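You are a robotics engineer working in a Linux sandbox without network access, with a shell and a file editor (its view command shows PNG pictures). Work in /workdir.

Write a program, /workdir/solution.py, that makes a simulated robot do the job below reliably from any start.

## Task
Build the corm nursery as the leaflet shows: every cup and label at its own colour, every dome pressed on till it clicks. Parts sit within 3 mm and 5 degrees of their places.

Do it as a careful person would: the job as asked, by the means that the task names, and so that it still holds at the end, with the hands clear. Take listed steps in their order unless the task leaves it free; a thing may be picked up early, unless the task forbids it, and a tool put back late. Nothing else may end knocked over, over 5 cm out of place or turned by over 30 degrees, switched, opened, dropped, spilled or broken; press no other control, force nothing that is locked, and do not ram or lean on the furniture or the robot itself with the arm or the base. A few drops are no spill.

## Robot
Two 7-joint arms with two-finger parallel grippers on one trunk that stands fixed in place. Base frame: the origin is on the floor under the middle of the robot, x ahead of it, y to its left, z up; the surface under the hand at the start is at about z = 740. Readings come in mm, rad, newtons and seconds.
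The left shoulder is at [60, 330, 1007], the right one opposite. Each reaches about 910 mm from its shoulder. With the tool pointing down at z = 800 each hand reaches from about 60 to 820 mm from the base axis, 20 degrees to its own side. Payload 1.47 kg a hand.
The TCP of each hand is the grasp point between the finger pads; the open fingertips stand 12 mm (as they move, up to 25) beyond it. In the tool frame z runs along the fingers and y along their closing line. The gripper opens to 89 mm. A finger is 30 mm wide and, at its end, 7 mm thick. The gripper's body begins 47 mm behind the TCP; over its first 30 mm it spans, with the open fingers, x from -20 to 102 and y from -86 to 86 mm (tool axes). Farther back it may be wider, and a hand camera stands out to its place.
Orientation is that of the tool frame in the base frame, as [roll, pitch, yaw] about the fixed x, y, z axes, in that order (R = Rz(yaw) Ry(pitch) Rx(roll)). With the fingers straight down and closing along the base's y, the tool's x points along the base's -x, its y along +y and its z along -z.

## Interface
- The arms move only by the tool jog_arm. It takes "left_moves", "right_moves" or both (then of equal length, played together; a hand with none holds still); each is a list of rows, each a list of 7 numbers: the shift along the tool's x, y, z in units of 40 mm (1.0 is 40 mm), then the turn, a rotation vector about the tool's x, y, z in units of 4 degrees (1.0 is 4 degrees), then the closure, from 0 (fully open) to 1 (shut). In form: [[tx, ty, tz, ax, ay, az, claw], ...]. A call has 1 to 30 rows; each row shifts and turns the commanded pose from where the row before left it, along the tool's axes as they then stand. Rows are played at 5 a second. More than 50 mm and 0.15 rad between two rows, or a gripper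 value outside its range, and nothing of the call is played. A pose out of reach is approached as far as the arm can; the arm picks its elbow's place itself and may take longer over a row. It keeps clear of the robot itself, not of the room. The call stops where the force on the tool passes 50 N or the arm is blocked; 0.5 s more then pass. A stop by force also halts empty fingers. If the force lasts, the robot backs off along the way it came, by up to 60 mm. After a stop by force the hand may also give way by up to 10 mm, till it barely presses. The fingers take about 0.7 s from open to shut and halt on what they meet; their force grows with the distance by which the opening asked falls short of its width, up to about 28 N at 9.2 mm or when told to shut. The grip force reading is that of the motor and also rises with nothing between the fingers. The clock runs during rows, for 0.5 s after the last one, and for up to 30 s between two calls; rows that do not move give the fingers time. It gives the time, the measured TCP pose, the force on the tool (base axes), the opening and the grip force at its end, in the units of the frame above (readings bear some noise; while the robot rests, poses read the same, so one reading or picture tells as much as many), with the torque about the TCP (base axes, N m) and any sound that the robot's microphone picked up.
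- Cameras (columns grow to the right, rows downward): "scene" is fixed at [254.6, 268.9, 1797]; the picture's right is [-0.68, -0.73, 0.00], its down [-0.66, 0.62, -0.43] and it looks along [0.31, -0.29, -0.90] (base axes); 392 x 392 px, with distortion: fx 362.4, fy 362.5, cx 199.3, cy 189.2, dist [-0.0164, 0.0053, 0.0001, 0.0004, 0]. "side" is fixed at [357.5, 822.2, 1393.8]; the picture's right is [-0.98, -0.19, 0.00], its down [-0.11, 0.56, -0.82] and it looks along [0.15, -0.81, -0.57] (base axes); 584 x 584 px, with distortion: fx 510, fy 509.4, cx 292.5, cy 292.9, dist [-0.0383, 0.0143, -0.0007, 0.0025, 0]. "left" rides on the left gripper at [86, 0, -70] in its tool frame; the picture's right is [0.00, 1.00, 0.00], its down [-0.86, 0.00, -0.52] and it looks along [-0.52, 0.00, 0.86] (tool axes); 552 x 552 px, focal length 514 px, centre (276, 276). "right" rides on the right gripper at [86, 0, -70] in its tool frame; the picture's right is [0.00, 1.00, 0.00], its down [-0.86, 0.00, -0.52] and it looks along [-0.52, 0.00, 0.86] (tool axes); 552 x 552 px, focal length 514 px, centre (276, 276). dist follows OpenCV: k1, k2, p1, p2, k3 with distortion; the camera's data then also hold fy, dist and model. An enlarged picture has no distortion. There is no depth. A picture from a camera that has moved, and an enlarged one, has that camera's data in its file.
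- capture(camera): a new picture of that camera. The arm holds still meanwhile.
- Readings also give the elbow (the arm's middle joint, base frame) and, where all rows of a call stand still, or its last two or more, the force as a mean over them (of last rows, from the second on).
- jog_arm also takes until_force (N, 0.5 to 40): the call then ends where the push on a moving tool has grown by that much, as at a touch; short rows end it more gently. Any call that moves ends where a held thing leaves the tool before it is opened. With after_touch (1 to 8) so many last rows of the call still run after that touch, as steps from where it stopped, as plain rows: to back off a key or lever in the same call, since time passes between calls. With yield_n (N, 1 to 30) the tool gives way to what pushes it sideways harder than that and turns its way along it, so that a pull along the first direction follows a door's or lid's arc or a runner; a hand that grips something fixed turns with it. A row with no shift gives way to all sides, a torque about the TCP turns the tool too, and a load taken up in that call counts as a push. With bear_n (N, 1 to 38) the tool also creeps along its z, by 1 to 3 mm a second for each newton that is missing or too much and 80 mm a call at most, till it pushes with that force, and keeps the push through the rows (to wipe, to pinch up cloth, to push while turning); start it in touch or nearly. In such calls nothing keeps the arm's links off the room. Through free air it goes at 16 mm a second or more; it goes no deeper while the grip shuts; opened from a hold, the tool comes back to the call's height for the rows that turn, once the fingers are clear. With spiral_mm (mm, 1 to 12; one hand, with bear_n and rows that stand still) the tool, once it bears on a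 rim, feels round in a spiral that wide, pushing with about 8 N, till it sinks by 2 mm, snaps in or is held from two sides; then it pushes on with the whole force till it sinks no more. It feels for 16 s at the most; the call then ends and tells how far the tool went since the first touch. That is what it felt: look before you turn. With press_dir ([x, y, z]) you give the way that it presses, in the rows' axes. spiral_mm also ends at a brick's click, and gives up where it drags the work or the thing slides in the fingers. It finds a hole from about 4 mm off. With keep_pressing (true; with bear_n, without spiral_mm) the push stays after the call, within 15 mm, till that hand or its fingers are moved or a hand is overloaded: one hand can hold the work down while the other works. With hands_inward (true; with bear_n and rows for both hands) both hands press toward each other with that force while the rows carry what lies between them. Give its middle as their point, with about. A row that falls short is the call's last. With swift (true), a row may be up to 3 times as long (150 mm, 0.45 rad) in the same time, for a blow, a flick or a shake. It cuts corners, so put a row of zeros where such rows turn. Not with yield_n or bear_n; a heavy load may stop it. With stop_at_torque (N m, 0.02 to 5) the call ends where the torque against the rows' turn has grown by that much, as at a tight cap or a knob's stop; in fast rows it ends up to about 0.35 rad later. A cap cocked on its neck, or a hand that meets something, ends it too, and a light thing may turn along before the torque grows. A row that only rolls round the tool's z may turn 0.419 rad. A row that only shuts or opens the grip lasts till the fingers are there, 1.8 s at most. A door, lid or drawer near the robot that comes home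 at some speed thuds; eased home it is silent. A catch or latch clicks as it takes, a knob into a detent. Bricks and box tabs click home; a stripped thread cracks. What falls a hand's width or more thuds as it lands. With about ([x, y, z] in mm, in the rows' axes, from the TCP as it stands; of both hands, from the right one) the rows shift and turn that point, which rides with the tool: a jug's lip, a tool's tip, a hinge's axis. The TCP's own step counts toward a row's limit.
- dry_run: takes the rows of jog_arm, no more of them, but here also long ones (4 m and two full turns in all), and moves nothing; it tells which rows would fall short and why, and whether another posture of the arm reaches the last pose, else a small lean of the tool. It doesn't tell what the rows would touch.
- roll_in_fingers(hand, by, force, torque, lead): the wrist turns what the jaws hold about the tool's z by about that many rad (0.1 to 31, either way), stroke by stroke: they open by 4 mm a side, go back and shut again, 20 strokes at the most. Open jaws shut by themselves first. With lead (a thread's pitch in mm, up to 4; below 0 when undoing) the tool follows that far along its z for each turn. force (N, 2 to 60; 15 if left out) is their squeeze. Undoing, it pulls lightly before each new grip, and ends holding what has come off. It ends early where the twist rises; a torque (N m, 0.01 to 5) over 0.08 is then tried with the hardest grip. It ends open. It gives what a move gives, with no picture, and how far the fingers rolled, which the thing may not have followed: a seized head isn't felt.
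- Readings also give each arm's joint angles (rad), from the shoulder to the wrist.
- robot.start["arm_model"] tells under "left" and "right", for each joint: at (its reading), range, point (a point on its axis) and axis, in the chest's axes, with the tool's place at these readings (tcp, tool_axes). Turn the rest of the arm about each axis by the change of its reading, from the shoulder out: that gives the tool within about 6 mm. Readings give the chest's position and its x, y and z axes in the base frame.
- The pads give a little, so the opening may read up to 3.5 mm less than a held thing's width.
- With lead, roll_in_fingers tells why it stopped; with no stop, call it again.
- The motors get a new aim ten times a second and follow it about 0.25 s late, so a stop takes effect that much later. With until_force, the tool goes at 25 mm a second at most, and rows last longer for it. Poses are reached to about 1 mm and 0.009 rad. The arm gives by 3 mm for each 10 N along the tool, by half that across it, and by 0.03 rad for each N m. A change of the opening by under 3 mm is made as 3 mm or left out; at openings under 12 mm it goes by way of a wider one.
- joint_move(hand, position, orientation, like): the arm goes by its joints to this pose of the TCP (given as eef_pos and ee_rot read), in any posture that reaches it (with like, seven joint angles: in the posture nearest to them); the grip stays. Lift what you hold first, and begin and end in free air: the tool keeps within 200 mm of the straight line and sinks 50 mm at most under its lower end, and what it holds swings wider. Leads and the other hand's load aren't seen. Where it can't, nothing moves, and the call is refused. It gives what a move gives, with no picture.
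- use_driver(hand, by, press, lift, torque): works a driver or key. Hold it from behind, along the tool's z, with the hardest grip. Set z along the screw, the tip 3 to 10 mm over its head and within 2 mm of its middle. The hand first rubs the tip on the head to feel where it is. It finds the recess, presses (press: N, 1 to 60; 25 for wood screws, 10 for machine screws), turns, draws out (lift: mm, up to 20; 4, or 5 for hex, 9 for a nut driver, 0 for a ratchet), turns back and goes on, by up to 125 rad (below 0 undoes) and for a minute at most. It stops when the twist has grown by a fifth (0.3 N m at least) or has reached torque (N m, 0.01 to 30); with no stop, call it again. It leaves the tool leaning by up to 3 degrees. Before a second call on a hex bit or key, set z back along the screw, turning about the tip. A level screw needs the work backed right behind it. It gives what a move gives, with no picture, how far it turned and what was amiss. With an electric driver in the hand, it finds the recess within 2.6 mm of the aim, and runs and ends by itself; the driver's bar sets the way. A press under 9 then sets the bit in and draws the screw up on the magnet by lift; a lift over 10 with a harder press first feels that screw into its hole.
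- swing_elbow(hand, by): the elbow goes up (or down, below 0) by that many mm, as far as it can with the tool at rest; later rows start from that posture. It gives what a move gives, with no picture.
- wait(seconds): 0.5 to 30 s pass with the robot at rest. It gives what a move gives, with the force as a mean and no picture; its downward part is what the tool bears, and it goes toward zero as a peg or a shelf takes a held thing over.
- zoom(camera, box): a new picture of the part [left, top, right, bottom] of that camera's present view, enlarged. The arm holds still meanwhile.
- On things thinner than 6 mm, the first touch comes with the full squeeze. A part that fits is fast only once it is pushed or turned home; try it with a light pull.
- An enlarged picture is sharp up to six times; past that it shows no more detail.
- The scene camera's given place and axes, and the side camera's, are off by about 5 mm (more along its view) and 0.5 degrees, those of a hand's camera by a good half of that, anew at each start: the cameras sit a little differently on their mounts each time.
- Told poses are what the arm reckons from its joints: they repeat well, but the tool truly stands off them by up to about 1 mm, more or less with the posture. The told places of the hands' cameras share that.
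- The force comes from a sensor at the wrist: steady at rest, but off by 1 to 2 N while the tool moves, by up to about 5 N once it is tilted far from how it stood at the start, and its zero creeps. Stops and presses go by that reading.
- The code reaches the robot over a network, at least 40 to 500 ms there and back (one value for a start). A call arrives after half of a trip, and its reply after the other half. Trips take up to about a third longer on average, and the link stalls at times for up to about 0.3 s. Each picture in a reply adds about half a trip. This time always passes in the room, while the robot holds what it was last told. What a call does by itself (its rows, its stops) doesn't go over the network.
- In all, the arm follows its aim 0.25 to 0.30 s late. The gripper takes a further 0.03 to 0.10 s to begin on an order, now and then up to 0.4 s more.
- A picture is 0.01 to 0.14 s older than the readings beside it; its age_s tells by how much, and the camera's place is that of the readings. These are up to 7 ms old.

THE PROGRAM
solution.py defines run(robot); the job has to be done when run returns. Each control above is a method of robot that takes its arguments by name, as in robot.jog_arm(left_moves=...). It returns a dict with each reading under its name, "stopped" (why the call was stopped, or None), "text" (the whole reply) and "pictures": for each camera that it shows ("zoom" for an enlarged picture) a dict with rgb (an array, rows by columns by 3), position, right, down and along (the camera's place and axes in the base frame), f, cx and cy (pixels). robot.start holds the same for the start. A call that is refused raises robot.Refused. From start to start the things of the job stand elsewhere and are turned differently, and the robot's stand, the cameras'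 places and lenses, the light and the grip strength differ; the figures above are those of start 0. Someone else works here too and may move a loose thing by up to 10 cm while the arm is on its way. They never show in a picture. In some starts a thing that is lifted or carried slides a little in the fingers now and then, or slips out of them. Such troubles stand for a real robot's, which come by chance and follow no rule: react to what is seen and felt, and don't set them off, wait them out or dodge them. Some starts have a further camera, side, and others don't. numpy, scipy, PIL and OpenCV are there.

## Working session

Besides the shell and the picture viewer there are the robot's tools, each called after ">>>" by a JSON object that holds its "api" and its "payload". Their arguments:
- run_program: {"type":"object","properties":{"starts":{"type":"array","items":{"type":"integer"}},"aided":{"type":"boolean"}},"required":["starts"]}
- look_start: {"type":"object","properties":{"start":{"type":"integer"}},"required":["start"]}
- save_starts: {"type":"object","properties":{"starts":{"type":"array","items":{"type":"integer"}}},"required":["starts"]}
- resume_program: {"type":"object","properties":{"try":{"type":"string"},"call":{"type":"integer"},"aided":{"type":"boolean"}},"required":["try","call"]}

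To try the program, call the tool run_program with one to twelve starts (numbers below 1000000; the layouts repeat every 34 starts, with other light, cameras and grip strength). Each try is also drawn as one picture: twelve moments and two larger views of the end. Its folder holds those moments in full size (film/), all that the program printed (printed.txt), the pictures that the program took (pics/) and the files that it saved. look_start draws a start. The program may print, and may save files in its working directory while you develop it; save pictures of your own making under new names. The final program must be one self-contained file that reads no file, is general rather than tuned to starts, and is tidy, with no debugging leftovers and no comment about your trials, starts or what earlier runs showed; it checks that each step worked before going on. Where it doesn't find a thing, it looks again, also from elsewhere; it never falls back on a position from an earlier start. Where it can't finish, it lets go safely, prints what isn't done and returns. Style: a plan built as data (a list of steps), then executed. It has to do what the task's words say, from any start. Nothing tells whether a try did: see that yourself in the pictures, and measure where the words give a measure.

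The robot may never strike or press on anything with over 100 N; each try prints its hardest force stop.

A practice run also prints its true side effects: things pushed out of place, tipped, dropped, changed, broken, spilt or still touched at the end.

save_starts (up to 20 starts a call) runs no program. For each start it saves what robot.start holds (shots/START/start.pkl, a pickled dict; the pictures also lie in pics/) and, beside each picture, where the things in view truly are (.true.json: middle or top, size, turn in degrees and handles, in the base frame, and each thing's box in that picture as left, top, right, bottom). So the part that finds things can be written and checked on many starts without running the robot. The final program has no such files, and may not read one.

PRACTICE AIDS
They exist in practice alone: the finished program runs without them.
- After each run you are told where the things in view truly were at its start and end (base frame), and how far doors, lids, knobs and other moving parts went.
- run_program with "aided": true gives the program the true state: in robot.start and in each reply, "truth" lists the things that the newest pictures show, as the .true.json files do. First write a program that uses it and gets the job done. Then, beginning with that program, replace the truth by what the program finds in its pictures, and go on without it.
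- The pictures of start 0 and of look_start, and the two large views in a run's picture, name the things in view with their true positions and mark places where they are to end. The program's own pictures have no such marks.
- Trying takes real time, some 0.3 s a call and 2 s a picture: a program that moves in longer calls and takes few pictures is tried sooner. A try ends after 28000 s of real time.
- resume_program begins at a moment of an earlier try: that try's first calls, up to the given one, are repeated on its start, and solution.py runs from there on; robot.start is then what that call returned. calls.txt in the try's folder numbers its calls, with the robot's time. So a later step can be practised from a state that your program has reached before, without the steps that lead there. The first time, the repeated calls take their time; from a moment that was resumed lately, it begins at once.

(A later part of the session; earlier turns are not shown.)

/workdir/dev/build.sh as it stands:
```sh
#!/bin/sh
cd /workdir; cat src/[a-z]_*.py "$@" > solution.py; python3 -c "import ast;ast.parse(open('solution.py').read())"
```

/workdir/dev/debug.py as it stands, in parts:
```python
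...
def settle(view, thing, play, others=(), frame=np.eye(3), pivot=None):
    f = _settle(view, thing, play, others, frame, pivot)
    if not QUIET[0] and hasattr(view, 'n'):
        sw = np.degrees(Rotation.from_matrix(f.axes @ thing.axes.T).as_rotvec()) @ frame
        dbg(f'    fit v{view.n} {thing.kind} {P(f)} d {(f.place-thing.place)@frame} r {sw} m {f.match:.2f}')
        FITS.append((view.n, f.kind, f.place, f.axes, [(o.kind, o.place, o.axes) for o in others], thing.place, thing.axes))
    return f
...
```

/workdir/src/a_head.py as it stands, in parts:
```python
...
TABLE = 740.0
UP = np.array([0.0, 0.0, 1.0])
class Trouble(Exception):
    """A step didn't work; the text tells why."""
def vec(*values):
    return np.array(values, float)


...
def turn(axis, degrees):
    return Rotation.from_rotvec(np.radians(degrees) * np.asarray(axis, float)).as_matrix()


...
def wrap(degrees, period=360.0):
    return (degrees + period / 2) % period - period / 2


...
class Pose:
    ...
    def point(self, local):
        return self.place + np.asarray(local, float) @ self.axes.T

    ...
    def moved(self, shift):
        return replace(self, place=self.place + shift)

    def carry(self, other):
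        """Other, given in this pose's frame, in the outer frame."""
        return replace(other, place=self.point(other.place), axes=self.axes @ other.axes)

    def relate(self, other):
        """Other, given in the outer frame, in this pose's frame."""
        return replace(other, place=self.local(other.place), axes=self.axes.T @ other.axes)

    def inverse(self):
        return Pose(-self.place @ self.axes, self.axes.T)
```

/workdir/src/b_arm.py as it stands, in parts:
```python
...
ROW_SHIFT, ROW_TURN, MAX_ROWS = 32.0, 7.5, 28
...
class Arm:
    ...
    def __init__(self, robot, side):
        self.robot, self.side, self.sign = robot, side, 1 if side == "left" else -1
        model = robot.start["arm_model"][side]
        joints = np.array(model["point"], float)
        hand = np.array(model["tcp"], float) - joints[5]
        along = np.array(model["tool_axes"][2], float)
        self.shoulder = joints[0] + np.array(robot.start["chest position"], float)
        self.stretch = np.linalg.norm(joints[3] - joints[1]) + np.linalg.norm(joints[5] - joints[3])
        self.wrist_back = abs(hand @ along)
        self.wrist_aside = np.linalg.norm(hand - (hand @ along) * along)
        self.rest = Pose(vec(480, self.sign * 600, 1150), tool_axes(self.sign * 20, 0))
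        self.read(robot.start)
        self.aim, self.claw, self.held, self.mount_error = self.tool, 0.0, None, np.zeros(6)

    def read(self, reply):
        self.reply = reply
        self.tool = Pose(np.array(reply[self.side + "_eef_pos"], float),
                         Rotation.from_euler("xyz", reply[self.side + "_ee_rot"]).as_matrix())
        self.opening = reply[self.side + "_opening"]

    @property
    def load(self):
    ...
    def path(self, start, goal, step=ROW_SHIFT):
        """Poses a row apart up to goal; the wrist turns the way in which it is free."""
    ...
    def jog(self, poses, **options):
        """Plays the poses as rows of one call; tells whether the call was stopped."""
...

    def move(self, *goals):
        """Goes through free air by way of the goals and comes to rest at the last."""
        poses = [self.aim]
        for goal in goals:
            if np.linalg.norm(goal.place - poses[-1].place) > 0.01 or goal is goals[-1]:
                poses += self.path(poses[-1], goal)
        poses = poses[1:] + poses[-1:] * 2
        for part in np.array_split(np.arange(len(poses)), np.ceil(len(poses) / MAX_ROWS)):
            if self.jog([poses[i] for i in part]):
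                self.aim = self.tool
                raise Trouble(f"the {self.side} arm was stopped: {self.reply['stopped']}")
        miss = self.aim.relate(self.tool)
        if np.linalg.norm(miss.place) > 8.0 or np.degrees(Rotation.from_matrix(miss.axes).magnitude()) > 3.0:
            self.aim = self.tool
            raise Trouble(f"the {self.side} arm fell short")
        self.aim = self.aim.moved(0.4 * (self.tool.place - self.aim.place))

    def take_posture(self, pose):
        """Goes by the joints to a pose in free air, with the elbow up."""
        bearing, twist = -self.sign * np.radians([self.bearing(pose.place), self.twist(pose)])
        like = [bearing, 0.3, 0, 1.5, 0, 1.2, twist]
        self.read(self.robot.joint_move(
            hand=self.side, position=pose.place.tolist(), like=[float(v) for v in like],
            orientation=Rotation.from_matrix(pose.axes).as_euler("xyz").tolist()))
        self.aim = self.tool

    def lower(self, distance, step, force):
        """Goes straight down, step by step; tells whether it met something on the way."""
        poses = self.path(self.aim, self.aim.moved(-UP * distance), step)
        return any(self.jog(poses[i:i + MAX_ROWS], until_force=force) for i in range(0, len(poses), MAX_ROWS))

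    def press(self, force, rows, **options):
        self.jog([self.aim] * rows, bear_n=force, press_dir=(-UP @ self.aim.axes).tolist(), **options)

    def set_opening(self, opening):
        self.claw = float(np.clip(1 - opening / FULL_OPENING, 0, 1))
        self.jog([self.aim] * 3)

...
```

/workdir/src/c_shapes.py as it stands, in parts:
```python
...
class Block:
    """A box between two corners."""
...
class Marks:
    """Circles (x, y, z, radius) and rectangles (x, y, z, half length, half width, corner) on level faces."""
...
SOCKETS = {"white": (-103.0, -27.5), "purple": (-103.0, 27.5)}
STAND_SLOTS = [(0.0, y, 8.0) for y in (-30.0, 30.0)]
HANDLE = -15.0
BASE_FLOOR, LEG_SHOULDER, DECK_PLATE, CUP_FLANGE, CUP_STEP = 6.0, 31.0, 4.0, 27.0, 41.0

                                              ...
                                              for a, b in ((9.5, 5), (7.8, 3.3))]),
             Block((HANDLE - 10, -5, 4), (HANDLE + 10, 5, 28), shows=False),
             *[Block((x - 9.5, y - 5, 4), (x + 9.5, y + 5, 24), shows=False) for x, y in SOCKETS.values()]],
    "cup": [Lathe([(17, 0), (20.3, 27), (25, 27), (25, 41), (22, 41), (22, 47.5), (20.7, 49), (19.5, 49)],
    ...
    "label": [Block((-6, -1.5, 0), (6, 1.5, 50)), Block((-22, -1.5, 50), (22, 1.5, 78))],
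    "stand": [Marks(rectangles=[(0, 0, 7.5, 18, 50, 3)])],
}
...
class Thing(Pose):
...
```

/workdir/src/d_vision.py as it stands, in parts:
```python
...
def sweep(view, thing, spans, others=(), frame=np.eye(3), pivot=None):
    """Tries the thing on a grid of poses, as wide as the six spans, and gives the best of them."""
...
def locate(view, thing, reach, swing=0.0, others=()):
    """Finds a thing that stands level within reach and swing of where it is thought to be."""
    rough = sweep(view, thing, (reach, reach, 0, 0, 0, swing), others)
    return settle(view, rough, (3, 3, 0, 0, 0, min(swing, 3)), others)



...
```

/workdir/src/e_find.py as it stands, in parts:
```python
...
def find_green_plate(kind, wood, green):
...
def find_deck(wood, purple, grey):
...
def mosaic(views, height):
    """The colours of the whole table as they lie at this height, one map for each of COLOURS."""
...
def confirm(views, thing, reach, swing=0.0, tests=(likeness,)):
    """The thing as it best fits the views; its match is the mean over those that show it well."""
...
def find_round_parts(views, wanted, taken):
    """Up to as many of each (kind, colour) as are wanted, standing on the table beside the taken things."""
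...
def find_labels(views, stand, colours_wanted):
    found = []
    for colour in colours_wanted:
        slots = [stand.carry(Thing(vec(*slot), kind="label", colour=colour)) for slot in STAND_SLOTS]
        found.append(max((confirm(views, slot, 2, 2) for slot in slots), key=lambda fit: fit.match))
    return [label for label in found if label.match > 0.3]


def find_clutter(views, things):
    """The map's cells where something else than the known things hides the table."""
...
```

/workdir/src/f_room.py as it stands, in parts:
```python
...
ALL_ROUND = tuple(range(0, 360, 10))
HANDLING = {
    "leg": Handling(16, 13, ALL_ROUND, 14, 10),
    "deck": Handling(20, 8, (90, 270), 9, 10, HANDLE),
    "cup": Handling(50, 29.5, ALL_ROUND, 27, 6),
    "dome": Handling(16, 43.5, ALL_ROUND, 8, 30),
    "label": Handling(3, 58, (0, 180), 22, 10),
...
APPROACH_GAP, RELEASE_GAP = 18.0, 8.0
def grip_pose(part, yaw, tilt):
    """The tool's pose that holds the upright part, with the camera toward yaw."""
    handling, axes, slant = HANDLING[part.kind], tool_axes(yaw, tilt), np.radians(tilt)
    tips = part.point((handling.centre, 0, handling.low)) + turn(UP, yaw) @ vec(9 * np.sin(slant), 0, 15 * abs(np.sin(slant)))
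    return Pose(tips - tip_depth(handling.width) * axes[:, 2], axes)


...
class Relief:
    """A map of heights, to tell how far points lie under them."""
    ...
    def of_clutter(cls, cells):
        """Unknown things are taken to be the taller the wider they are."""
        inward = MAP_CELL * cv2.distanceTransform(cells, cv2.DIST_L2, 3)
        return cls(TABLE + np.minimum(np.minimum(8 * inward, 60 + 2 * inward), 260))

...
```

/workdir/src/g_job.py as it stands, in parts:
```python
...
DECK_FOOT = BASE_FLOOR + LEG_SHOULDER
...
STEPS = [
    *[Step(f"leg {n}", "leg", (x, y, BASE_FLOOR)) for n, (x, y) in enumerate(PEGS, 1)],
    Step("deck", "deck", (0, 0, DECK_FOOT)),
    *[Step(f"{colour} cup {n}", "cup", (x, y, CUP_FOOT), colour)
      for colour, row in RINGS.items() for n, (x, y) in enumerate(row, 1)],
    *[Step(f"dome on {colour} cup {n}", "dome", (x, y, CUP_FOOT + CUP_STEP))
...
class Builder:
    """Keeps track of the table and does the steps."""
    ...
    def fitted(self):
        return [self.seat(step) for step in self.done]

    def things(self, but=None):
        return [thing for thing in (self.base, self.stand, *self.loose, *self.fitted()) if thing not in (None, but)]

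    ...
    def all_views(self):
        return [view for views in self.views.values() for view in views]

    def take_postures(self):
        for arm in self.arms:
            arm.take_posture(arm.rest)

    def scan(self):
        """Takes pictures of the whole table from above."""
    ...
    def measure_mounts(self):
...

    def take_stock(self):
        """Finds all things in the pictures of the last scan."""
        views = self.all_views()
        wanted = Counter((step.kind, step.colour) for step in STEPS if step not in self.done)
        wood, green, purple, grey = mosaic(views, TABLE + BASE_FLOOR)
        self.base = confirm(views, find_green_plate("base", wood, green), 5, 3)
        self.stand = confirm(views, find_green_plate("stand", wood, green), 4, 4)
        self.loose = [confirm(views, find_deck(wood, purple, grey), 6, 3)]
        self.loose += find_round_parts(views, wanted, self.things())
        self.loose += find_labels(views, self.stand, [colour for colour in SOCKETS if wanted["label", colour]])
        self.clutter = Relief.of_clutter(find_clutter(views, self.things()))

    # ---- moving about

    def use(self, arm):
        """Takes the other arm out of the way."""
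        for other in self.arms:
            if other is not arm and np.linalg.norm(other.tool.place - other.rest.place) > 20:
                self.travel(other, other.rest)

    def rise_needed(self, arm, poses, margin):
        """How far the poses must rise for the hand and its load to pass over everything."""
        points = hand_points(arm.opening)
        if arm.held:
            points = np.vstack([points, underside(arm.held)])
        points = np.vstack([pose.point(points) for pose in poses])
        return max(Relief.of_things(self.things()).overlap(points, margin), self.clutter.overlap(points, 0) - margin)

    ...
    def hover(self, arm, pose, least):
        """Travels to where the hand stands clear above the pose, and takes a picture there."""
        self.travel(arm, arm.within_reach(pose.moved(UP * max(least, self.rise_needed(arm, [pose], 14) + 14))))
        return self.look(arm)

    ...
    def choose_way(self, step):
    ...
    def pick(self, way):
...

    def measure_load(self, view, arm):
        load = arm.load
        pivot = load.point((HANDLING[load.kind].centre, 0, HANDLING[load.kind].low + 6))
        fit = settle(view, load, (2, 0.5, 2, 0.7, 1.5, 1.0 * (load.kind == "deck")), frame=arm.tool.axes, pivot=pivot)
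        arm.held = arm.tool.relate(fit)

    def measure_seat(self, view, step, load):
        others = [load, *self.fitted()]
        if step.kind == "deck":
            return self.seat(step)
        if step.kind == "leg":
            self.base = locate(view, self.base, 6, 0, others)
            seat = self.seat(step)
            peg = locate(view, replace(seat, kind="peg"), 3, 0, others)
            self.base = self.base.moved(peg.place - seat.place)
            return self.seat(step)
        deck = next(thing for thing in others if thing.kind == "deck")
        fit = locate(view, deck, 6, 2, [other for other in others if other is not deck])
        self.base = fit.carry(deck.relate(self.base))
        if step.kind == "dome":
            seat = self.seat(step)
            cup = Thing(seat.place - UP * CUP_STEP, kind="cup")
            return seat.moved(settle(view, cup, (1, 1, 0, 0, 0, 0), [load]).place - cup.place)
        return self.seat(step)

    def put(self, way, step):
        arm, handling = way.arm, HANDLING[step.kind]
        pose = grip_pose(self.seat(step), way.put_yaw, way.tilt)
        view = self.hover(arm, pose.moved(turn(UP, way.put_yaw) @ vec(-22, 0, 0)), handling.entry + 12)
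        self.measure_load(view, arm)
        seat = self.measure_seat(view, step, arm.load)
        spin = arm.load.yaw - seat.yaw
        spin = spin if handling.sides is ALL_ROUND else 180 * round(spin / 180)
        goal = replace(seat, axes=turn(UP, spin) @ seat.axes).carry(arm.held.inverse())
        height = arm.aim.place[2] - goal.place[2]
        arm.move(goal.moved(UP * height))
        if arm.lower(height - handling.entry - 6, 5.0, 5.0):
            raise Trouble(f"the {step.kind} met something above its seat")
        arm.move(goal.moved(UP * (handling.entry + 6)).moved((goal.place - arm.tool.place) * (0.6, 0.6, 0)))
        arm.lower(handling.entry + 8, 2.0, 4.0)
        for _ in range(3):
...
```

View /workdir/start0/pics/000_scene.png

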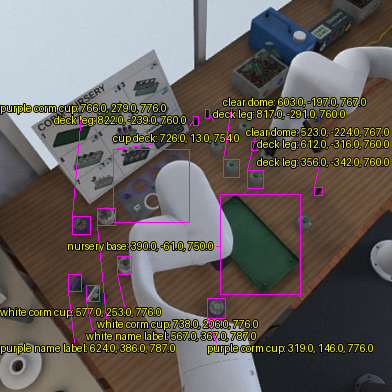

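```bash
cd /workdir && python3 - <<'EOF'
import re
p='src/b_arm.py'; s=open(p).read()
old=s[s.index("    def move(self, *goals):"):s.index("    def take_posture")]
new='''    def play(self, poses):
        """Plays the poses, in as many calls as it takes, and comes to rest at the last."""
        poses = poses + poses[-1:] * 2
        for part in np.array_split(np.arange(len(poses)), np.ceil(len(poses) / MAX_ROWS)):
            if self.jog([poses[i] for i in part]):
                self.aim = self.tool
                raise Trouble(f"the {self.side} arm was stopped: {self.reply['stopped']}")

    def move(self, *goals):
        """Goes through free air by way of the goals to the last of them."""
        poses = [self.aim]
        for goal in goals:
            if np.linalg.norm(goal.place - poses[-1].place) > 0.01 or goal is goals[-1]:
                poses += self.path(poses[-1], goal)
        self.play(poses[1:])
        if np.linalg.norm(self.tool.place - self.aim.place) > 2.0:
            self.aim = replace(self.aim, place=self.tool.place)
            self.play(self.path(self.aim, poses[-1]))
        shift = self.tool.place - self.aim.place
        swing = Rotation.from_matrix(self.aim.axes.T @ self.tool.axes).as_rotvec()
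        if np.linalg.norm(shift) > 6.0 or np.degrees(np.linalg.norm(swing)) > 3.0:
            self.aim = self.tool
            raise Trouble(f"the {self.side} arm fell short")
        self.aim = Pose(self.aim.place + 0.4 * shift, self.aim.axes @ Rotation.from_rotvec(0.4 * swing).as_matrix())

'''
s=s.replace(old,new)
s=s.replace('''        self.opening = reply[self.side + "_opening"]
''','''        self.opening = reply[self.side + "_opening"]
        self.sounds += reply.get("text", "")
''')
s=s.replace("        self.read(robot.start)\n","        self.sounds = \"\"\n        self.read(robot.start)\n")
open(p,'w').write(s)

p='src/c_shapes.py'; s=open(p).read()
s=s.replace("6.0, 31.0, 4.0, 27.0, 41.0","6.0, 31.0, 4.0, 28.0, 41.0")
s=s.replace('''             Block((HANDLE - 10, -5, 4), (HANDLE + 10, 5, 28), shows=False),
''','''             Block((-132, -66, 0), (132, 66, 4), shows=False),
             Block((HANDLE - 10, -5, 4), (HANDLE + 10, 5, 28), shows=False),
''')
s=s.replace('''    "stand": [Marks(rectangles=[(0, 0, 7.5, 18, 50, 3)])],''','''    "stand": [Marks(rectangles=[(0, 0, 7.5, 18, 50, 3)]),
              *[Block((-9.5, y - 5, 8), (9.5, y + 5, 28), shows=False) for _, y, _ in STAND_SLOTS]],''')
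open(p,'w').write(s)

p='src/g_job.py'; s=open(p).read()
old=s[s.index("    def take_stock(self):"):s.index("    # ---- moving about")]
new='''    def take_stock(self):
        """Finds all things in the pictures of the last scan."""
        views = self.all_views()
        wanted = Counter((step.kind, step.colour) for step in STEPS if step not in self.done)
        wood, green, purple, grey = mosaic(views, TABLE + BASE_FLOOR)
        self.stand = confirm(views, find_green_plate("stand", wood, green), 4, 4)
        if wanted["deck", None]:
            base = confirm(views, find_green_plate("base", wood, green), 5, 3)
            if self.base and abs(wrap(base.yaw - self.base.yaw)) > 90:
                base = replace(base, axes=turn(UP, 180) @ base.axes)
            self.base, self.loose = base, [confirm(views, find_deck(wood, purple, grey), 6, 3)]
        else:
            wood, _, purple, grey = mosaic(views, TABLE + DECK_FOOT + DECK_PLATE)
            guesses = self.base.moved(UP * DECK_FOOT), find_deck(wood, purple, grey).moved(UP * DECK_FOOT)
            deck = max((confirm(views, replace(guess, kind="deck"), 8, 3) for guess in guesses), key=lambda fit: fit.match)
            self.base, self.loose = replace(deck.moved(-UP * DECK_FOOT), kind="base"), []
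        self.loose += find_round_parts(views, wanted, self.things())
        self.loose += find_labels(views, self.stand, [colour for colour in SOCKETS if wanted["label", colour]])
        self.clutter = Relief.of_clutter(find_clutter(views, self.things()))

'''
s=s.replace(old,new)
old=s[s.index("    def measure_load(self"):]
new='''    def measure_load(self, view, arm):
        """Finds how the part sits in the fingers; it may have slid."""
        load, frame = arm.load, arm.tool.axes
        pivot = load.point((HANDLING[load.kind].centre, 0, HANDLING[load.kind].low + 6))
        play = (2, 0.5, 2, 0.7, 1.5, 1.0 * (load.kind == "deck"))
        kept = settle(view, load, play, frame=frame, pivot=pivot)
        slid = settle(view, sweep(view, load, (9, 0, 9, 0, 12, 0), frame=frame, pivot=pivot), play, frame=frame, pivot=pivot)
        arm.held = arm.tool.relate(slid if slid.match > kept.match + 0.04 else kept)

    def measure_seat(self, view, step, load):
        """Finds the nursery in a picture taken over the step's seat, and gives the seat."""
        others = [load, *self.fitted()]
        if step.kind in ("leg", "deck"):
            kind, swing = ("base", 0) if step.kind == "leg" else ("frame", 2)
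            fit = locate(view, replace(self.base, kind=kind), 6, swing, others if step.kind == "leg" else [load])
            base = replace(fit, kind="base")
        else:
            deck = next(thing for thing in others if thing.kind == "deck")
            fit = locate(view, deck, 6, 2, [other for other in others if other is not deck])
            base = fit.carry(deck.relate(self.base))
        if fit.match < 0.4:
            raise Trouble("the nursery isn't where it was")
        self.base = base
        seat = self.seat(step)
        if step.kind == "leg":
            peg = locate(view, replace(seat, kind="peg"), 3, 0, others)
            self.base = self.base.moved((peg.place - seat.place) * (peg.match > 0.4))
        if step.kind == "dome":
            cup = Thing(seat.place - UP * CUP_STEP, kind="cup")
            return seat.moved(settle(view, cup, (1, 1, 0, 0, 0, 0), [load, deck]).place - cup.place)
        return self.seat(step)

    def insert(self, arm, seat):
        """Brings the held part down into the seat; tells whether it went home."""
        handling = HANDLING[seat.kind]
        goal = seat.carry(arm.held.inverse())
        height = arm.aim.place[2] - goal.place[2]
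        arm.move(goal.moved(UP * height))
        if arm.lower(height - handling.entry - 6, 5.0, 5.0):
            return False
        arm.move(goal.moved(UP * (handling.entry + 6)).moved((goal.place - arm.tool.place) * (0.6, 0.6, 0)))
        arm.sounds = ""
        if not arm.lower(handling.entry + 12, 2.0, 4.0):
            return False
        for options in ({}, {}, {"spiral_mm": 4}):
            arm.press(handling.push, 10, **options)
            if arm.tool.place[2] - goal.place[2] < 1.5 and (seat.kind != "dome" or "click" in arm.sounds):
                return True
        return seat.kind == "dome" and arm.tool.place[2] - goal.place[2] < 1.5

    def let_go(self, arm):
        arm.set_opening(HANDLING[arm.held.kind].width + RELEASE_GAP)
        arm.held = None

    def back_off(self, arm):
        arm.move(arm.aim.moved(UP * max(self.rise_needed(arm, [arm.aim], 10) + 14, 35)))

    def put(self, way, step):
        arm, handling = way.arm, HANDLING[step.kind]
        for _ in range(3):
            pose = grip_pose(self.seat(step), way.put_yaw, way.tilt)
            back, up = (40, 110) if step.kind == "deck" else (22, handling.entry + 12)
            view = self.hover(arm, pose.moved(turn(UP, way.put_yaw) @ vec(-back, 0, 0)), up)
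            self.measure_load(view, arm)
            seat = self.measure_seat(view, step, arm.load)
            spin = arm.load.yaw - seat.yaw
            spin = spin if handling.sides is ALL_ROUND else 180 * round(spin / 180)
            if self.insert(arm, replace(seat, axes=turn(UP, spin) @ seat.axes)):
                break
            self.back_off(arm)
        else:
            raise Trouble(f"the {step.kind} doesn't go home")
        self.let_go(arm)
        if step.kind == "deck":
            self.base = replace(self.base, axes=turn(UP, spin) @ self.base.axes)
        self.done.append(step)
        self.back_off(arm)

    def check(self, way, step):
        way.arm.claw = 0.0
        part = self.seat(step)
        view = self.hover(way.arm, grip_pose(part, way.put_yaw, way.tilt), 45)
        settle(view, part, (2, 2, 2, 3, 3, 3 * (HANDLING[step.kind].sides is not ALL_ROUND)), self.fitted()[:-1])

    def recover(self):
        for arm in self.arms:
            if arm.held and abs(arm.opening - HANDLING[arm.held.kind].width + 1.0) < 2.0:
                raise Trouble("still holding")
            arm.held = None
            if arm.claw > 0:
                arm.set_opening(arm.opening + RELEASE_GAP)
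                self.back_off(arm)
                arm.claw = 0.0
        self.scan()
        self.take_stock()

    def fit(self, step):
        for _ in range(3):
            try:
                way = self.choose_way(step)
                self.pick(way)
                self.put(way, step)
                self.check(way, step)
                return
            except Trouble as trouble:
                print(f"{step.name}: {trouble}")
                self.recover()
        raise Trouble("gave up")


def run(robot):
    builder = Builder(robot)
    builder.take_postures()
    builder.scan()
    builder.measure_mounts()
    builder.take_stock()
    for step in STEPS:
        builder.fit(step)
    builder.scan()
    builder.take_stock()
    builder.use(None)
'''
s=s.replace(old,new)
open(p,'w').write(s)
EOF
dev/build.sh dev/debug.py && echo ok
```

```text
ok
```

>>> {"api": "run_program", "payload": {"starts": [8,41,42]}}

```text
start 8: the program ran to its end; ended at 666 s after 291 calls; force stops 0; side effects: cn dome4 is still touched; picture: runs/015_start8/film.png
truly, at the start (base frame, mm): nursery base middle [550.0, 0.0, 750.0], turned -90.0 degrees; deck leg middle [781.0, -272.0, 760.0], turned -143.0 degrees; deck leg middle [502.0, -379.0, 760.0], turned -155.0 degrees; deck leg middle [645.0, -291.0, 760.0], turned -162.0 degrees; deck leg middle [752.0, -370.0, 760.0], turned -45.0 degrees; cup deck middle [722.0, 0.0, 754.0], turned -90.0 degrees; white corm cup middle [351.0, 107.0, 776.0], turned -98.0 degrees; white corm cup middle [528.0, 312.0, 776.0], turned 146.0 degrees; white corm cup middle [692.0, 184.0, 776.0], turned 174.0 degrees; white name label middle [427.0, 394.0, 787.0], turned -53.0 degrees; purple corm cup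 middle [395.0, 230.0, 776.0], turned -104.0 degrees; purple corm cup middle [593.0, 215.0, 776.0], turned 142.0 degrees; purple corm cup middle [703.0, 321.0, 776.0], turned -86.0 degrees; purple name label middle [475.0, 430.0, 787.0], turned -53.0 degrees; clear dome middle [356.0, -111.0, 767.0], turned -178.0 degrees; clear dome middle [646.0, -209.0, 767.0], turned 106.0 degrees
truly, at the end (base frame, mm): nursery base middle [550.0, 1.0, 750.0], turned -90.0 degrees; deck leg middle [496.0, 122.0, 766.0], turned -132.0 degrees; deck leg middle [603.0, -120.0, 766.0], turned -152.0 degrees; deck leg middle [604.0, 122.0, 766.0], turned -149.0 degrees; deck leg middle [495.0, -120.0, 766.0], turned -44.0 degrees; cup deck middle [549.0, 2.0, 791.0], turned -90.0 degrees; white corm cup middle [514.0, -18.0, 789.0], turned -58.0 degrees; white corm cup middle [512.0, 51.0, 789.0], turned 96.0 degrees; white corm cup middle [513.0, -88.0, 789.0], turned -137.0 degrees; white name label middle [427.0, 394.0, 787.0], turned -53.0 degrees; purple corm cup middle [585.0, -19.0, 789.0], turned -144.0 degrees; purple corm cup middle [585.0, -88.0, 789.0], turned 102.0 degrees; purple corm cup middle [586.0, 52.0, 789.0], turned -36.0 degrees; purple name label middle [475.0, 430.0, 787.0], turned -53.0 degrees; clear dome middle [356.0, -111.0, 767.0], turned -178.0 degrees; clear dome middle [646.0, -209.0, 767.0], turned 106.0 degrees
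dome on white cup 1: the right arm fell short
dome on white cup 1: the dome doesn't go home
Trouble: the dome doesn't go home

During handling of the above exception, another exception occurred:

Traceback (most recent call last):
  File "solution.py", line 1276, in run
    try: _run(robot)
         ~~~~^^^^^^^
  File "solution.py", line 1214, in run
    builder.fit(step)
    ~~~~~~~~~~~^^^^^^
  File "solution.py", line 1203, in fit
    self.recover()
    ~~~~~~~~~~~~^^
  File "solution.py", line 1262, in new
    try: r = old(self, *a, **k)
             ~~~^^^^^^^^^^^^^^^
  File "solution.py", line 1184, in recover
    raise Trouble("still holding")
<run_path>.Trouble: still holding

start 41: the program ran to its end; ended at 1006 s after 431 calls; force stops 0; side effects: none; picture: runs/015_start41/film.png
truly, at the start (base frame, mm): nursery base middle [602.0, 3.0, 750.0], turned -89.0 degrees; deck leg middle [813.0, -294.0, 760.0], turned 173.0 degrees; deck leg middle [601.0, -308.0, 760.0], turned -33.0 degrees; deck leg middle [344.0, -168.0, 760.0], turned 158.0 degrees; deck leg middle [745.0, -214.0, 760.0], turned 98.0 degrees; cup deck middle [772.0, 0.0, 754.0], turned -90.0 degrees; white corm cup middle [456.0, 108.0, 776.0], turned 78.0 degrees; white corm cup middle [501.0, 198.0, 776.0], turned 65.0 degrees; white corm cup middle [756.0, 204.0, 776.0], turned -29.0 degrees; white name label middle [596.0, 417.0, 787.0], turned -83.0 degrees; purple corm cup middle [529.0, 338.0, 776.0], turned -59.0 degrees; purple corm cup middle [667.0, 199.0, 776.0], turned -127.0 degrees; purple corm cup middle [704.0, 324.0, 776.0], turned -84.0 degrees; purple name label middle [656.0, 424.0, 787.0], turned -83.0 degrees; clear dome middle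 [445.0, -157.0, 767.0], turned -19.0 degrees; clear dome middle [578.0, -218.0, 767.0], turned -54.0 degrees
truly, at the end (base frame, mm): nursery base middle [603.0, 2.0, 750.0], turned -89.0 degrees; deck leg middle [551.0, -120.0, 766.0], turned -168.0 degrees; deck leg middle [659.0, -118.0, 766.0], turned -27.0 degrees; deck leg middle [548.0, 122.0, 766.0], turned -169.0 degrees; deck leg middle [656.0, 124.0, 766.0], turned 105.0 degrees; cup deck middle [604.0, 1.0, 791.0], turned -89.0 degrees; white corm cup middle [568.0, -20.0, 789.0], turned 127.0 degrees; white corm cup middle [578.0, 57.0, 802.0], turned 11.0 degrees; white corm cup middle [570.0, -90.0, 789.0], turned -100.0 degrees; white name label middle [574.0, 105.0, 820.0], turned -89.0 degrees; purple corm cup middle [640.0, 51.0, 789.0], turned -9.0 degrees; purple corm cup middle [643.0, -88.0, 789.0], turned -167.0 degrees; purple corm cup middle [640.0, -19.0, 789.0], turned -121.0 degrees; purple name label middle [631.0, 104.0, 820.0], turned -89.0 degrees; clear dome middle [641.0, 51.0, 822.0], turned -8.0 degrees; clear dome middle [640.0, -19.0, 822.0], turned -52.0 degrees
white cup 3: the cup isn't where it was

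start 42: the program ran to its end; ended at 809 s after 355 calls; force stops 0; side effects: cn dome2 is still touched; picture: runs/015_start42/film.png
truly, at the start (base frame, mm): nursery base middle [550.0, 0.0, 750.0], turned -90.0 degrees; deck leg middle [781.0, -272.0, 760.0], turned -143.0 degrees; deck leg middle [502.0, -379.0, 760.0], turned -155.0 degrees; deck leg middle [645.0, -291.0, 760.0], turned -162.0 degrees; deck leg middle [752.0, -370.0, 760.0], turned -45.0 degrees; cup deck middle [722.0, 0.0, 754.0], turned -90.0 degrees; white corm cup middle [351.0, 107.0, 776.0], turned -98.0 degrees; white corm cup middle [528.0, 312.0, 776.0], turned 146.0 degrees; white corm cup middle [692.0, 184.0, 776.0], turned 174.0 degrees; white name label middle [427.0, 394.0, 787.0], turned -53.0 degrees; purple corm cup middle [395.0, 230.0, 776.0], turned -104.0 degrees; purple corm cup middle [593.0, 215.0, 776.0], turned 142.0 degrees; purple corm cup middle [703.0, 321.0, 776.0], turned -86.0 degrees; purple name label middle [475.0, 430.0, 787.0], turned -53.0 degrees; clear dome middle [356.0, -111.0, 767.0], turned -178.0 degrees; clear dome middle [646.0, -209.0, 767.0], turned 106.0 degrees
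truly, at the end (base frame, mm): nursery base middle [550.0, 1.0, 750.0], turned -90.0 degrees; deck leg middle [497.0, 122.0, 766.0], turned -128.0 degrees; deck leg middle [604.0, -121.0, 766.0], turned -147.0 degrees; deck leg middle [605.0, 121.0, 766.0], turned -148.0 degrees; deck leg middle [496.0, -120.0, 766.0], turned -39.0 degrees; cup deck middle [551.0, 0.0, 791.0], turned -90.0 degrees; white corm cup middle [522.0, -20.0, 808.0], turned -64.0 degrees; white corm cup middle [516.0, 49.0, 789.0], turned 99.0 degrees; white corm cup middle [515.0, -91.0, 789.0], turned -168.0 degrees; white name label middle [427.0, 394.0, 787.0], turned -53.0 degrees; purple corm cup middle [588.0, -21.0, 789.0], turned -147.0 degrees; purple corm cup middle [587.0, -91.0, 789.0], turned 102.0 degrees; purple corm cup middle [588.0, 49.0, 789.0], turned -35.0 degrees; purple name label middle [475.0, 430.0, 787.0], turned -53.0 degrees; clear dome middle [356.0, -111.0, 767.0], turned -178.0 degrees; clear dome middle [515.0, -91.0, 822.0], turned 83.0 degrees
white cup 2: the cup isn't where it was
dome on purple cup 2: the dome doesn't go home
Trouble: the dome doesn't go home

During handling of the above exception, another exception occurred:

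Traceback (most recent call last):
  File "solution.py", line 1276, in run
    try: _run(robot)
         ~~~~^^^^^^^
  File "solution.py", line 1214, in run
    builder.fit(step)
    ~~~~~~~~~~~^^^^^^
  File "solution.py", line 1203, in fit
    self.recover()
    ~~~~~~~~~~~~^^
  File "solution.py", line 1262, in new
    try: r = old(self, *a, **k)
             ~~~^^^^^^^^^^^^^^^
  File "solution.py", line 1184, in recover
    raise Trouble("still holding")
<run_path>.Trouble: still holding
```

```bash
cd /workdir && awk '/choose_way \[.dome on white cup 1/{f=1} f' runs/015_start41/dbg.txt | cut -c1-330 | grep -v "^pick\|^put\|^check" | head -64
```

```text
choose_way ['dome on white cup 1']
  right cost -0.3 (693.3 -342.8 740.0 yaw 0.0 lean 0.0) tilt 0 yaws 0 11
  look 58 right (692.6 -342.9 852.4 yaw 0.2 lean 0.3)
    fit v58 dome (694.3 -342.1 740.0 yaw 0.0 lean 0.0) d [ 0.03 -0.34 -0.  ] r [-0.  0.  0.] m 0.67
    t559 3r {} (694.0 -341.8 852.5 yaw 0.1 lean 0.2) off [-0.35  0.26 -0.55] F [0.3, 0.6, 0.0] op 34.0 []
    t562 9r {'until_force': 5.0} (693.8 -342.4 807.4 yaw 0.1 lean 0.2) off [-0.41 -0.45 -0.87] F [0.5, 0.8, 0.1] op 34.0 []
    t563 3r {} (694.4 -342.2 809.1 yaw 0.1 lean 0.3) off [ 0.19 -0.25  0.83] F [-0.4, 0.4, 2.6] op 15.5 []
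  look 59 right (543.5 46.0 907.7 yaw 11.0 lean 0.0)
    fit v59 dome (543.6 45.8 838.4 yaw 10.9 lean 0.4) d [0.27 0.05 0.21] r [-0.12 -0.05 -0.  ] m 0.61
    fit v59 dome (543.7 45.8 837.5 yaw 10.9 lean 2.4) d [0.06 0.09 0.13] r [-0.1  -0.18  0.  ] m 0.56
    fit v59 deck (602.0 0.4 777.0 yaw -89.1 lean 0.0) d [-0.05 -0.26  0.  ] r [ 0.    0.   -0.29] m 0.85
    fit v59 cup (565.7 49.3 753.0 yaw -0.0 lean 0.0) d [ 0.49 -0.56  0.  ] r [ 0.  0. -0.] m 0.88
    t570 3r {} (565.3 48.8 907.8 yaw 11.0 lean 0.4) off [-0.2  -0.24 -0.24] F [0.5, 0.6, -0.3] op 15.5 []
    t572 7r {'until_force': 5.0} (565.7 49.1 877.0 yaw 11.0 lean 0.4) off [ 0.28  0.15 -0.21] F [0.6, 0.5, -0.1] op 15.5 []
    t574 3r {} (565.7 49.0 876.9 yaw 11.0 lean 0.4) off [ 0.32 -0.01 -0.41] F [0.6, 0.5, -0.2] op 15.5 []
    t576 10r {'until_force': 4.0} (565.7 49.3 864.3 yaw 11.0 lean 0.4) off [0.19 0.3  7.16] F [0.6, 0.6, 0.6] op 15.5 ["stopped in row 8 (right hand): the force on the tool changed by as much as was asked; the commanded pose now lies on the row's line, as far along as the tool got"]
    t579 10r {'bear_n': 30} (567.6 51.3 863.0 yaw 10.9 lean 1.1) off [ 1.9  2.  -1.3] F [-9.0, -5.7, 29.6] op 15.5 ['heard: snap']
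    t582 10r {'bear_n': 30} (567.4 51.7 862.9 yaw 11.0 lean 1.3) off [-0.2  0.4 -0.1] F [-8.5, -4.8, 29.0] op 15.5 []
    t599 10r {'bear_n': 30, 'spiral_mm': 4} (566.7 53.0 862.9 yaw 12.9 lean 0.3) off [-0.7  1.3  0. ] F [-4.2, -1.2, 8.0] op 15.5 ['the right tool went since the first touch: [-0.8, 1.4, -0.1]']
    t600 3r {} (566.6 53.5 862.9 yaw 12.9 lean 0.4) off [-0.1  0.5  0. ] F [0.6, 0.3, -0.1] op 24.8 []
    t602 4r {} (568.2 51.6 893.0 yaw 12.9 lean 0.6) off [ 1.5 -1.4 -4.9] F [0.5, 0.6, -0.2] op 24.8 []
    t604 3r {} (566.4 53.5 897.9 yaw 12.9 lean 0.6) off [-0.3  0.5  0. ] F [0.7, 0.4, -0.1] op 24.8 []
  look 60 right (565.4 49.6 907.3 yaw 11.7 lean 0.1)
    fit v60 dome (565.2 49.9 794.1 yaw -89.1 lean 1.3) d [-0.01  0.03  0.1 ] r [-1.17  0.59 -0.  ] m 0.35
choose_way ['dome on white cup 2']
  right cost -0.3 (478.0 -320.8 740.0 yaw -0.0 lean 0.0) tilt 0 yaws 0 1
    t610 15r {} (481.6 -321.9 853.6 yaw 0.5 lean 0.1) off [ 3.6  -1.11  0.11] F [0.4, 0.4, -0.1] op 88.8 []
    t612 3r {} (478.6 -320.4 853.9 yaw 0.5 lean 0.1) off [0.6  0.39 0.41] F [0.4, 0.2, -0.3] op 88.8 []
  look 61 right (478.6 -320.4 853.9 yaw 0.5 lean 0.1)
    fit v61 dome (476.7 -321.0 740.0 yaw -0.0 lean 0.0) d [-0.13 -0.17 -0.  ] r [-0.  0. -0.] m 0.55
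    t613 3r {} (476.5 -321.5 853.5 yaw 0.5 lean 0.1) off [-0.23 -0.54 -0.15] F [0.5, 0.5, -0.4] op 33.5 []
    t616 10r {'until_force': 5.0} (476.2 -321.1 808.4 yaw 0.5 lean 0.1) off [-0.44  0.08 -0.03] F [0.6, 0.5, -0.2] op 33.5 []
    t618 3r {} (476.5 -321.3 808.6 yaw 0.5 lean 0.1) off [-0.14 -0.12  0.17] F [0.6, 0.4, 0.3] op 16.0 []
  look 62 right (543.6 -19.8 906.6 yaw 1.0 lean 0.3)
    fit v62 dome (543.7 -20.3 837.6 yaw 0.5 lean 0.5) d [0.22 0.15 0.38] r [-0.18  0.28  0.  ] m 0.60
    fit v62 dome (543.8 -20.3 836.8 yaw 0.5 lean 3.2) d [-0.12  0.14 -0.7 ] r [-0.11 -0.54  0.  ] m 0.51
    fit v62 deck (602.2 2.3 777.0 yaw -89.4 lean 0.0) d [ 0.19 -0.18  0.  ] r [-0.    0.   -0.25] m 0.92
    fit v62 cup (567.2 -17.8 753.0 yaw -0.0 lean 0.0) d [ 0.77  0.33 -0.  ] r [-0.  0. -0.] m 0.76
    t624 3r {} (566.3 -17.6 907.3 yaw 1.1 lean 0.4) off [-0.74  0.31  0.05] F [0.6, 0.4, -0.4] op 16.0 []
    t626 7r {'until_force': 5.0} (566.2 -17.8 876.8 yaw 1.1 lean 0.4) off [-0.54 -0.02 -0.2 ] F [0.7, 0.4, 0.1] op 16.0 []
    t627 3r {} (567.3 -17.7 876.8 yaw 1.1 lean 0.4) off [-0.25  0.27 -0.18] F [0.5, 0.4, -0.2] op 16.0 []
    t630 10r {'until_force': 4.0} (567.0 -17.7 864.1 yaw 1.1 lean 0.4) off [-0.45  0.16  7.19] F [0.5, 0.2, 0.4] op 16.0 ["stopped in row 10 (right hand): the force on the tool changed by as much as was asked; the commanded pose now lies on the row's line, as far along as the tool got"]
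    t633 10r {'bear_n': 30} (568.6 -17.0 862.5 yaw 1.0 lean 0.5) off [ 1.6  0.7 -1.6] F [-11.1, -6.4, 30.2] op 16.0 ['heard: snap']
    t636 10r {'bear_n': 30} (568.8 -16.9 862.5 yaw 1.0 lean 0.4) off [0.2 0.1 0. ] F [-11.3, -6.6, 30.4] op 16.0 []
    t647 10r {'bear_n': 30, 'spiral_mm': 4} (561.7 -22.7 863.2 yaw 3.5 lean 1.3) off [-7.1 -5.8  0.7] F [5.0, 3.0, 7.4] op 16.0 ['the right tool went since the first touch: [-7.2, -5.7, 0.5]']
    t649 3r {} (561.9 -22.3 863.4 yaw 3.5 lean 1.5) off [0.2 0.4 0.2] F [0.4, 0.6, -0.2] op 23.5 []
    t651 4r {} (557.9 -25.2 890.8 yaw 3.2 lean 0.1) off [-3.8 -2.5 -7.4] F [0.3, 0.8, 0.0] op 23.5 []
    t652 3r {} (561.2 -22.6 897.7 yaw 3.3 lean 0.1) off [-0.5  0.1 -0.5] F [0.4, 0.4, 0.0] op 23.5 []
  look 63 right (565.6 -18.1 907.0 yaw 2.0 lean 0.1)
    fit v63 dome (566.0 -18.8 794.3 yaw -89.4 lean 1.7) d [-0.44 -0.65  0.28] r [ 1.11 -1.33  0.  ] m 0.39
choose_way ['dome on white cup 3']
  right cost -0.2 (681.6 -220.4 740.0 yaw 0.0 lean 0.0) tilt 0 yaws 0 1
    t658 11r {} (684.1 -218.7 853.0 yaw 0.8 lean 0.3) off [ 2.54  1.67 -0.49] F [0.6, 0.3, -0.1] op 88.5 []
    t660 3r {} (681.7 -220.3 854.4 yaw 0.8 lean 0.3) off [0.14 0.07 0.91] F [0.6, 0.4, 0.0] op 88.5 []
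  look 64 right (681.7 -220.3 854.4 yaw 0.8 lean 0.3)
    fit v64 dome (681.9 -220.3 740.0 yaw -0.0 lean 0.0) d [ 0.3   0.09 -0.  ] r [ 0. -0. -0.] m 0.72
    t661 3r {} (681.7 -220.2 854.4 yaw 0.8 lean 0.2) off [-0.16  0.08  0.55] F [0.6, 0.5, -0.2] op 33.5 []
    t664 10r {'until_force': 5.0} (681.8 -219.8 808.9 yaw 0.8 lean 0.2) off [0.   0.45 0.19] F [0.6, 0.4, -0.1] op 33.5 []
    t666 3r {} (681.6 -220.6 808.9 yaw 0.3 lean 0.2) off [-0.2  -0.35  0.19] F [0.4, 0.5, 0.2] op 16.0 []
  look 65 right (544.3 -88.2 908.6 yaw 0.8 lean 0.4)
    fit v65 dome (544.3 -88.4 840.1 yaw 0.5 lean 0.3) d [ 0.4  -0.14 -0.45] r [-0.    0.32  0.  ] m 0.60
    fit v65 dome (544.4 -88.4 839.1 yaw 0.5 lean 3.3) d [ 0.03 -0.15 -0.34] r [ 0.07 -0.19  0.  ] m 0.54
    fit v65 deck (600.6 0.6 777.0 yaw -89.3 lean 0.0) d [-0.03 -0.17  0.  ] r [-0.    0.    0.12] m 0.88
    fit v65 cup (566.6 -89.7 753.0 yaw -0.0 lean 0.0) d [ 0.81  0.21 -0.  ] r [-0.  0. -0.] m 0.76
```

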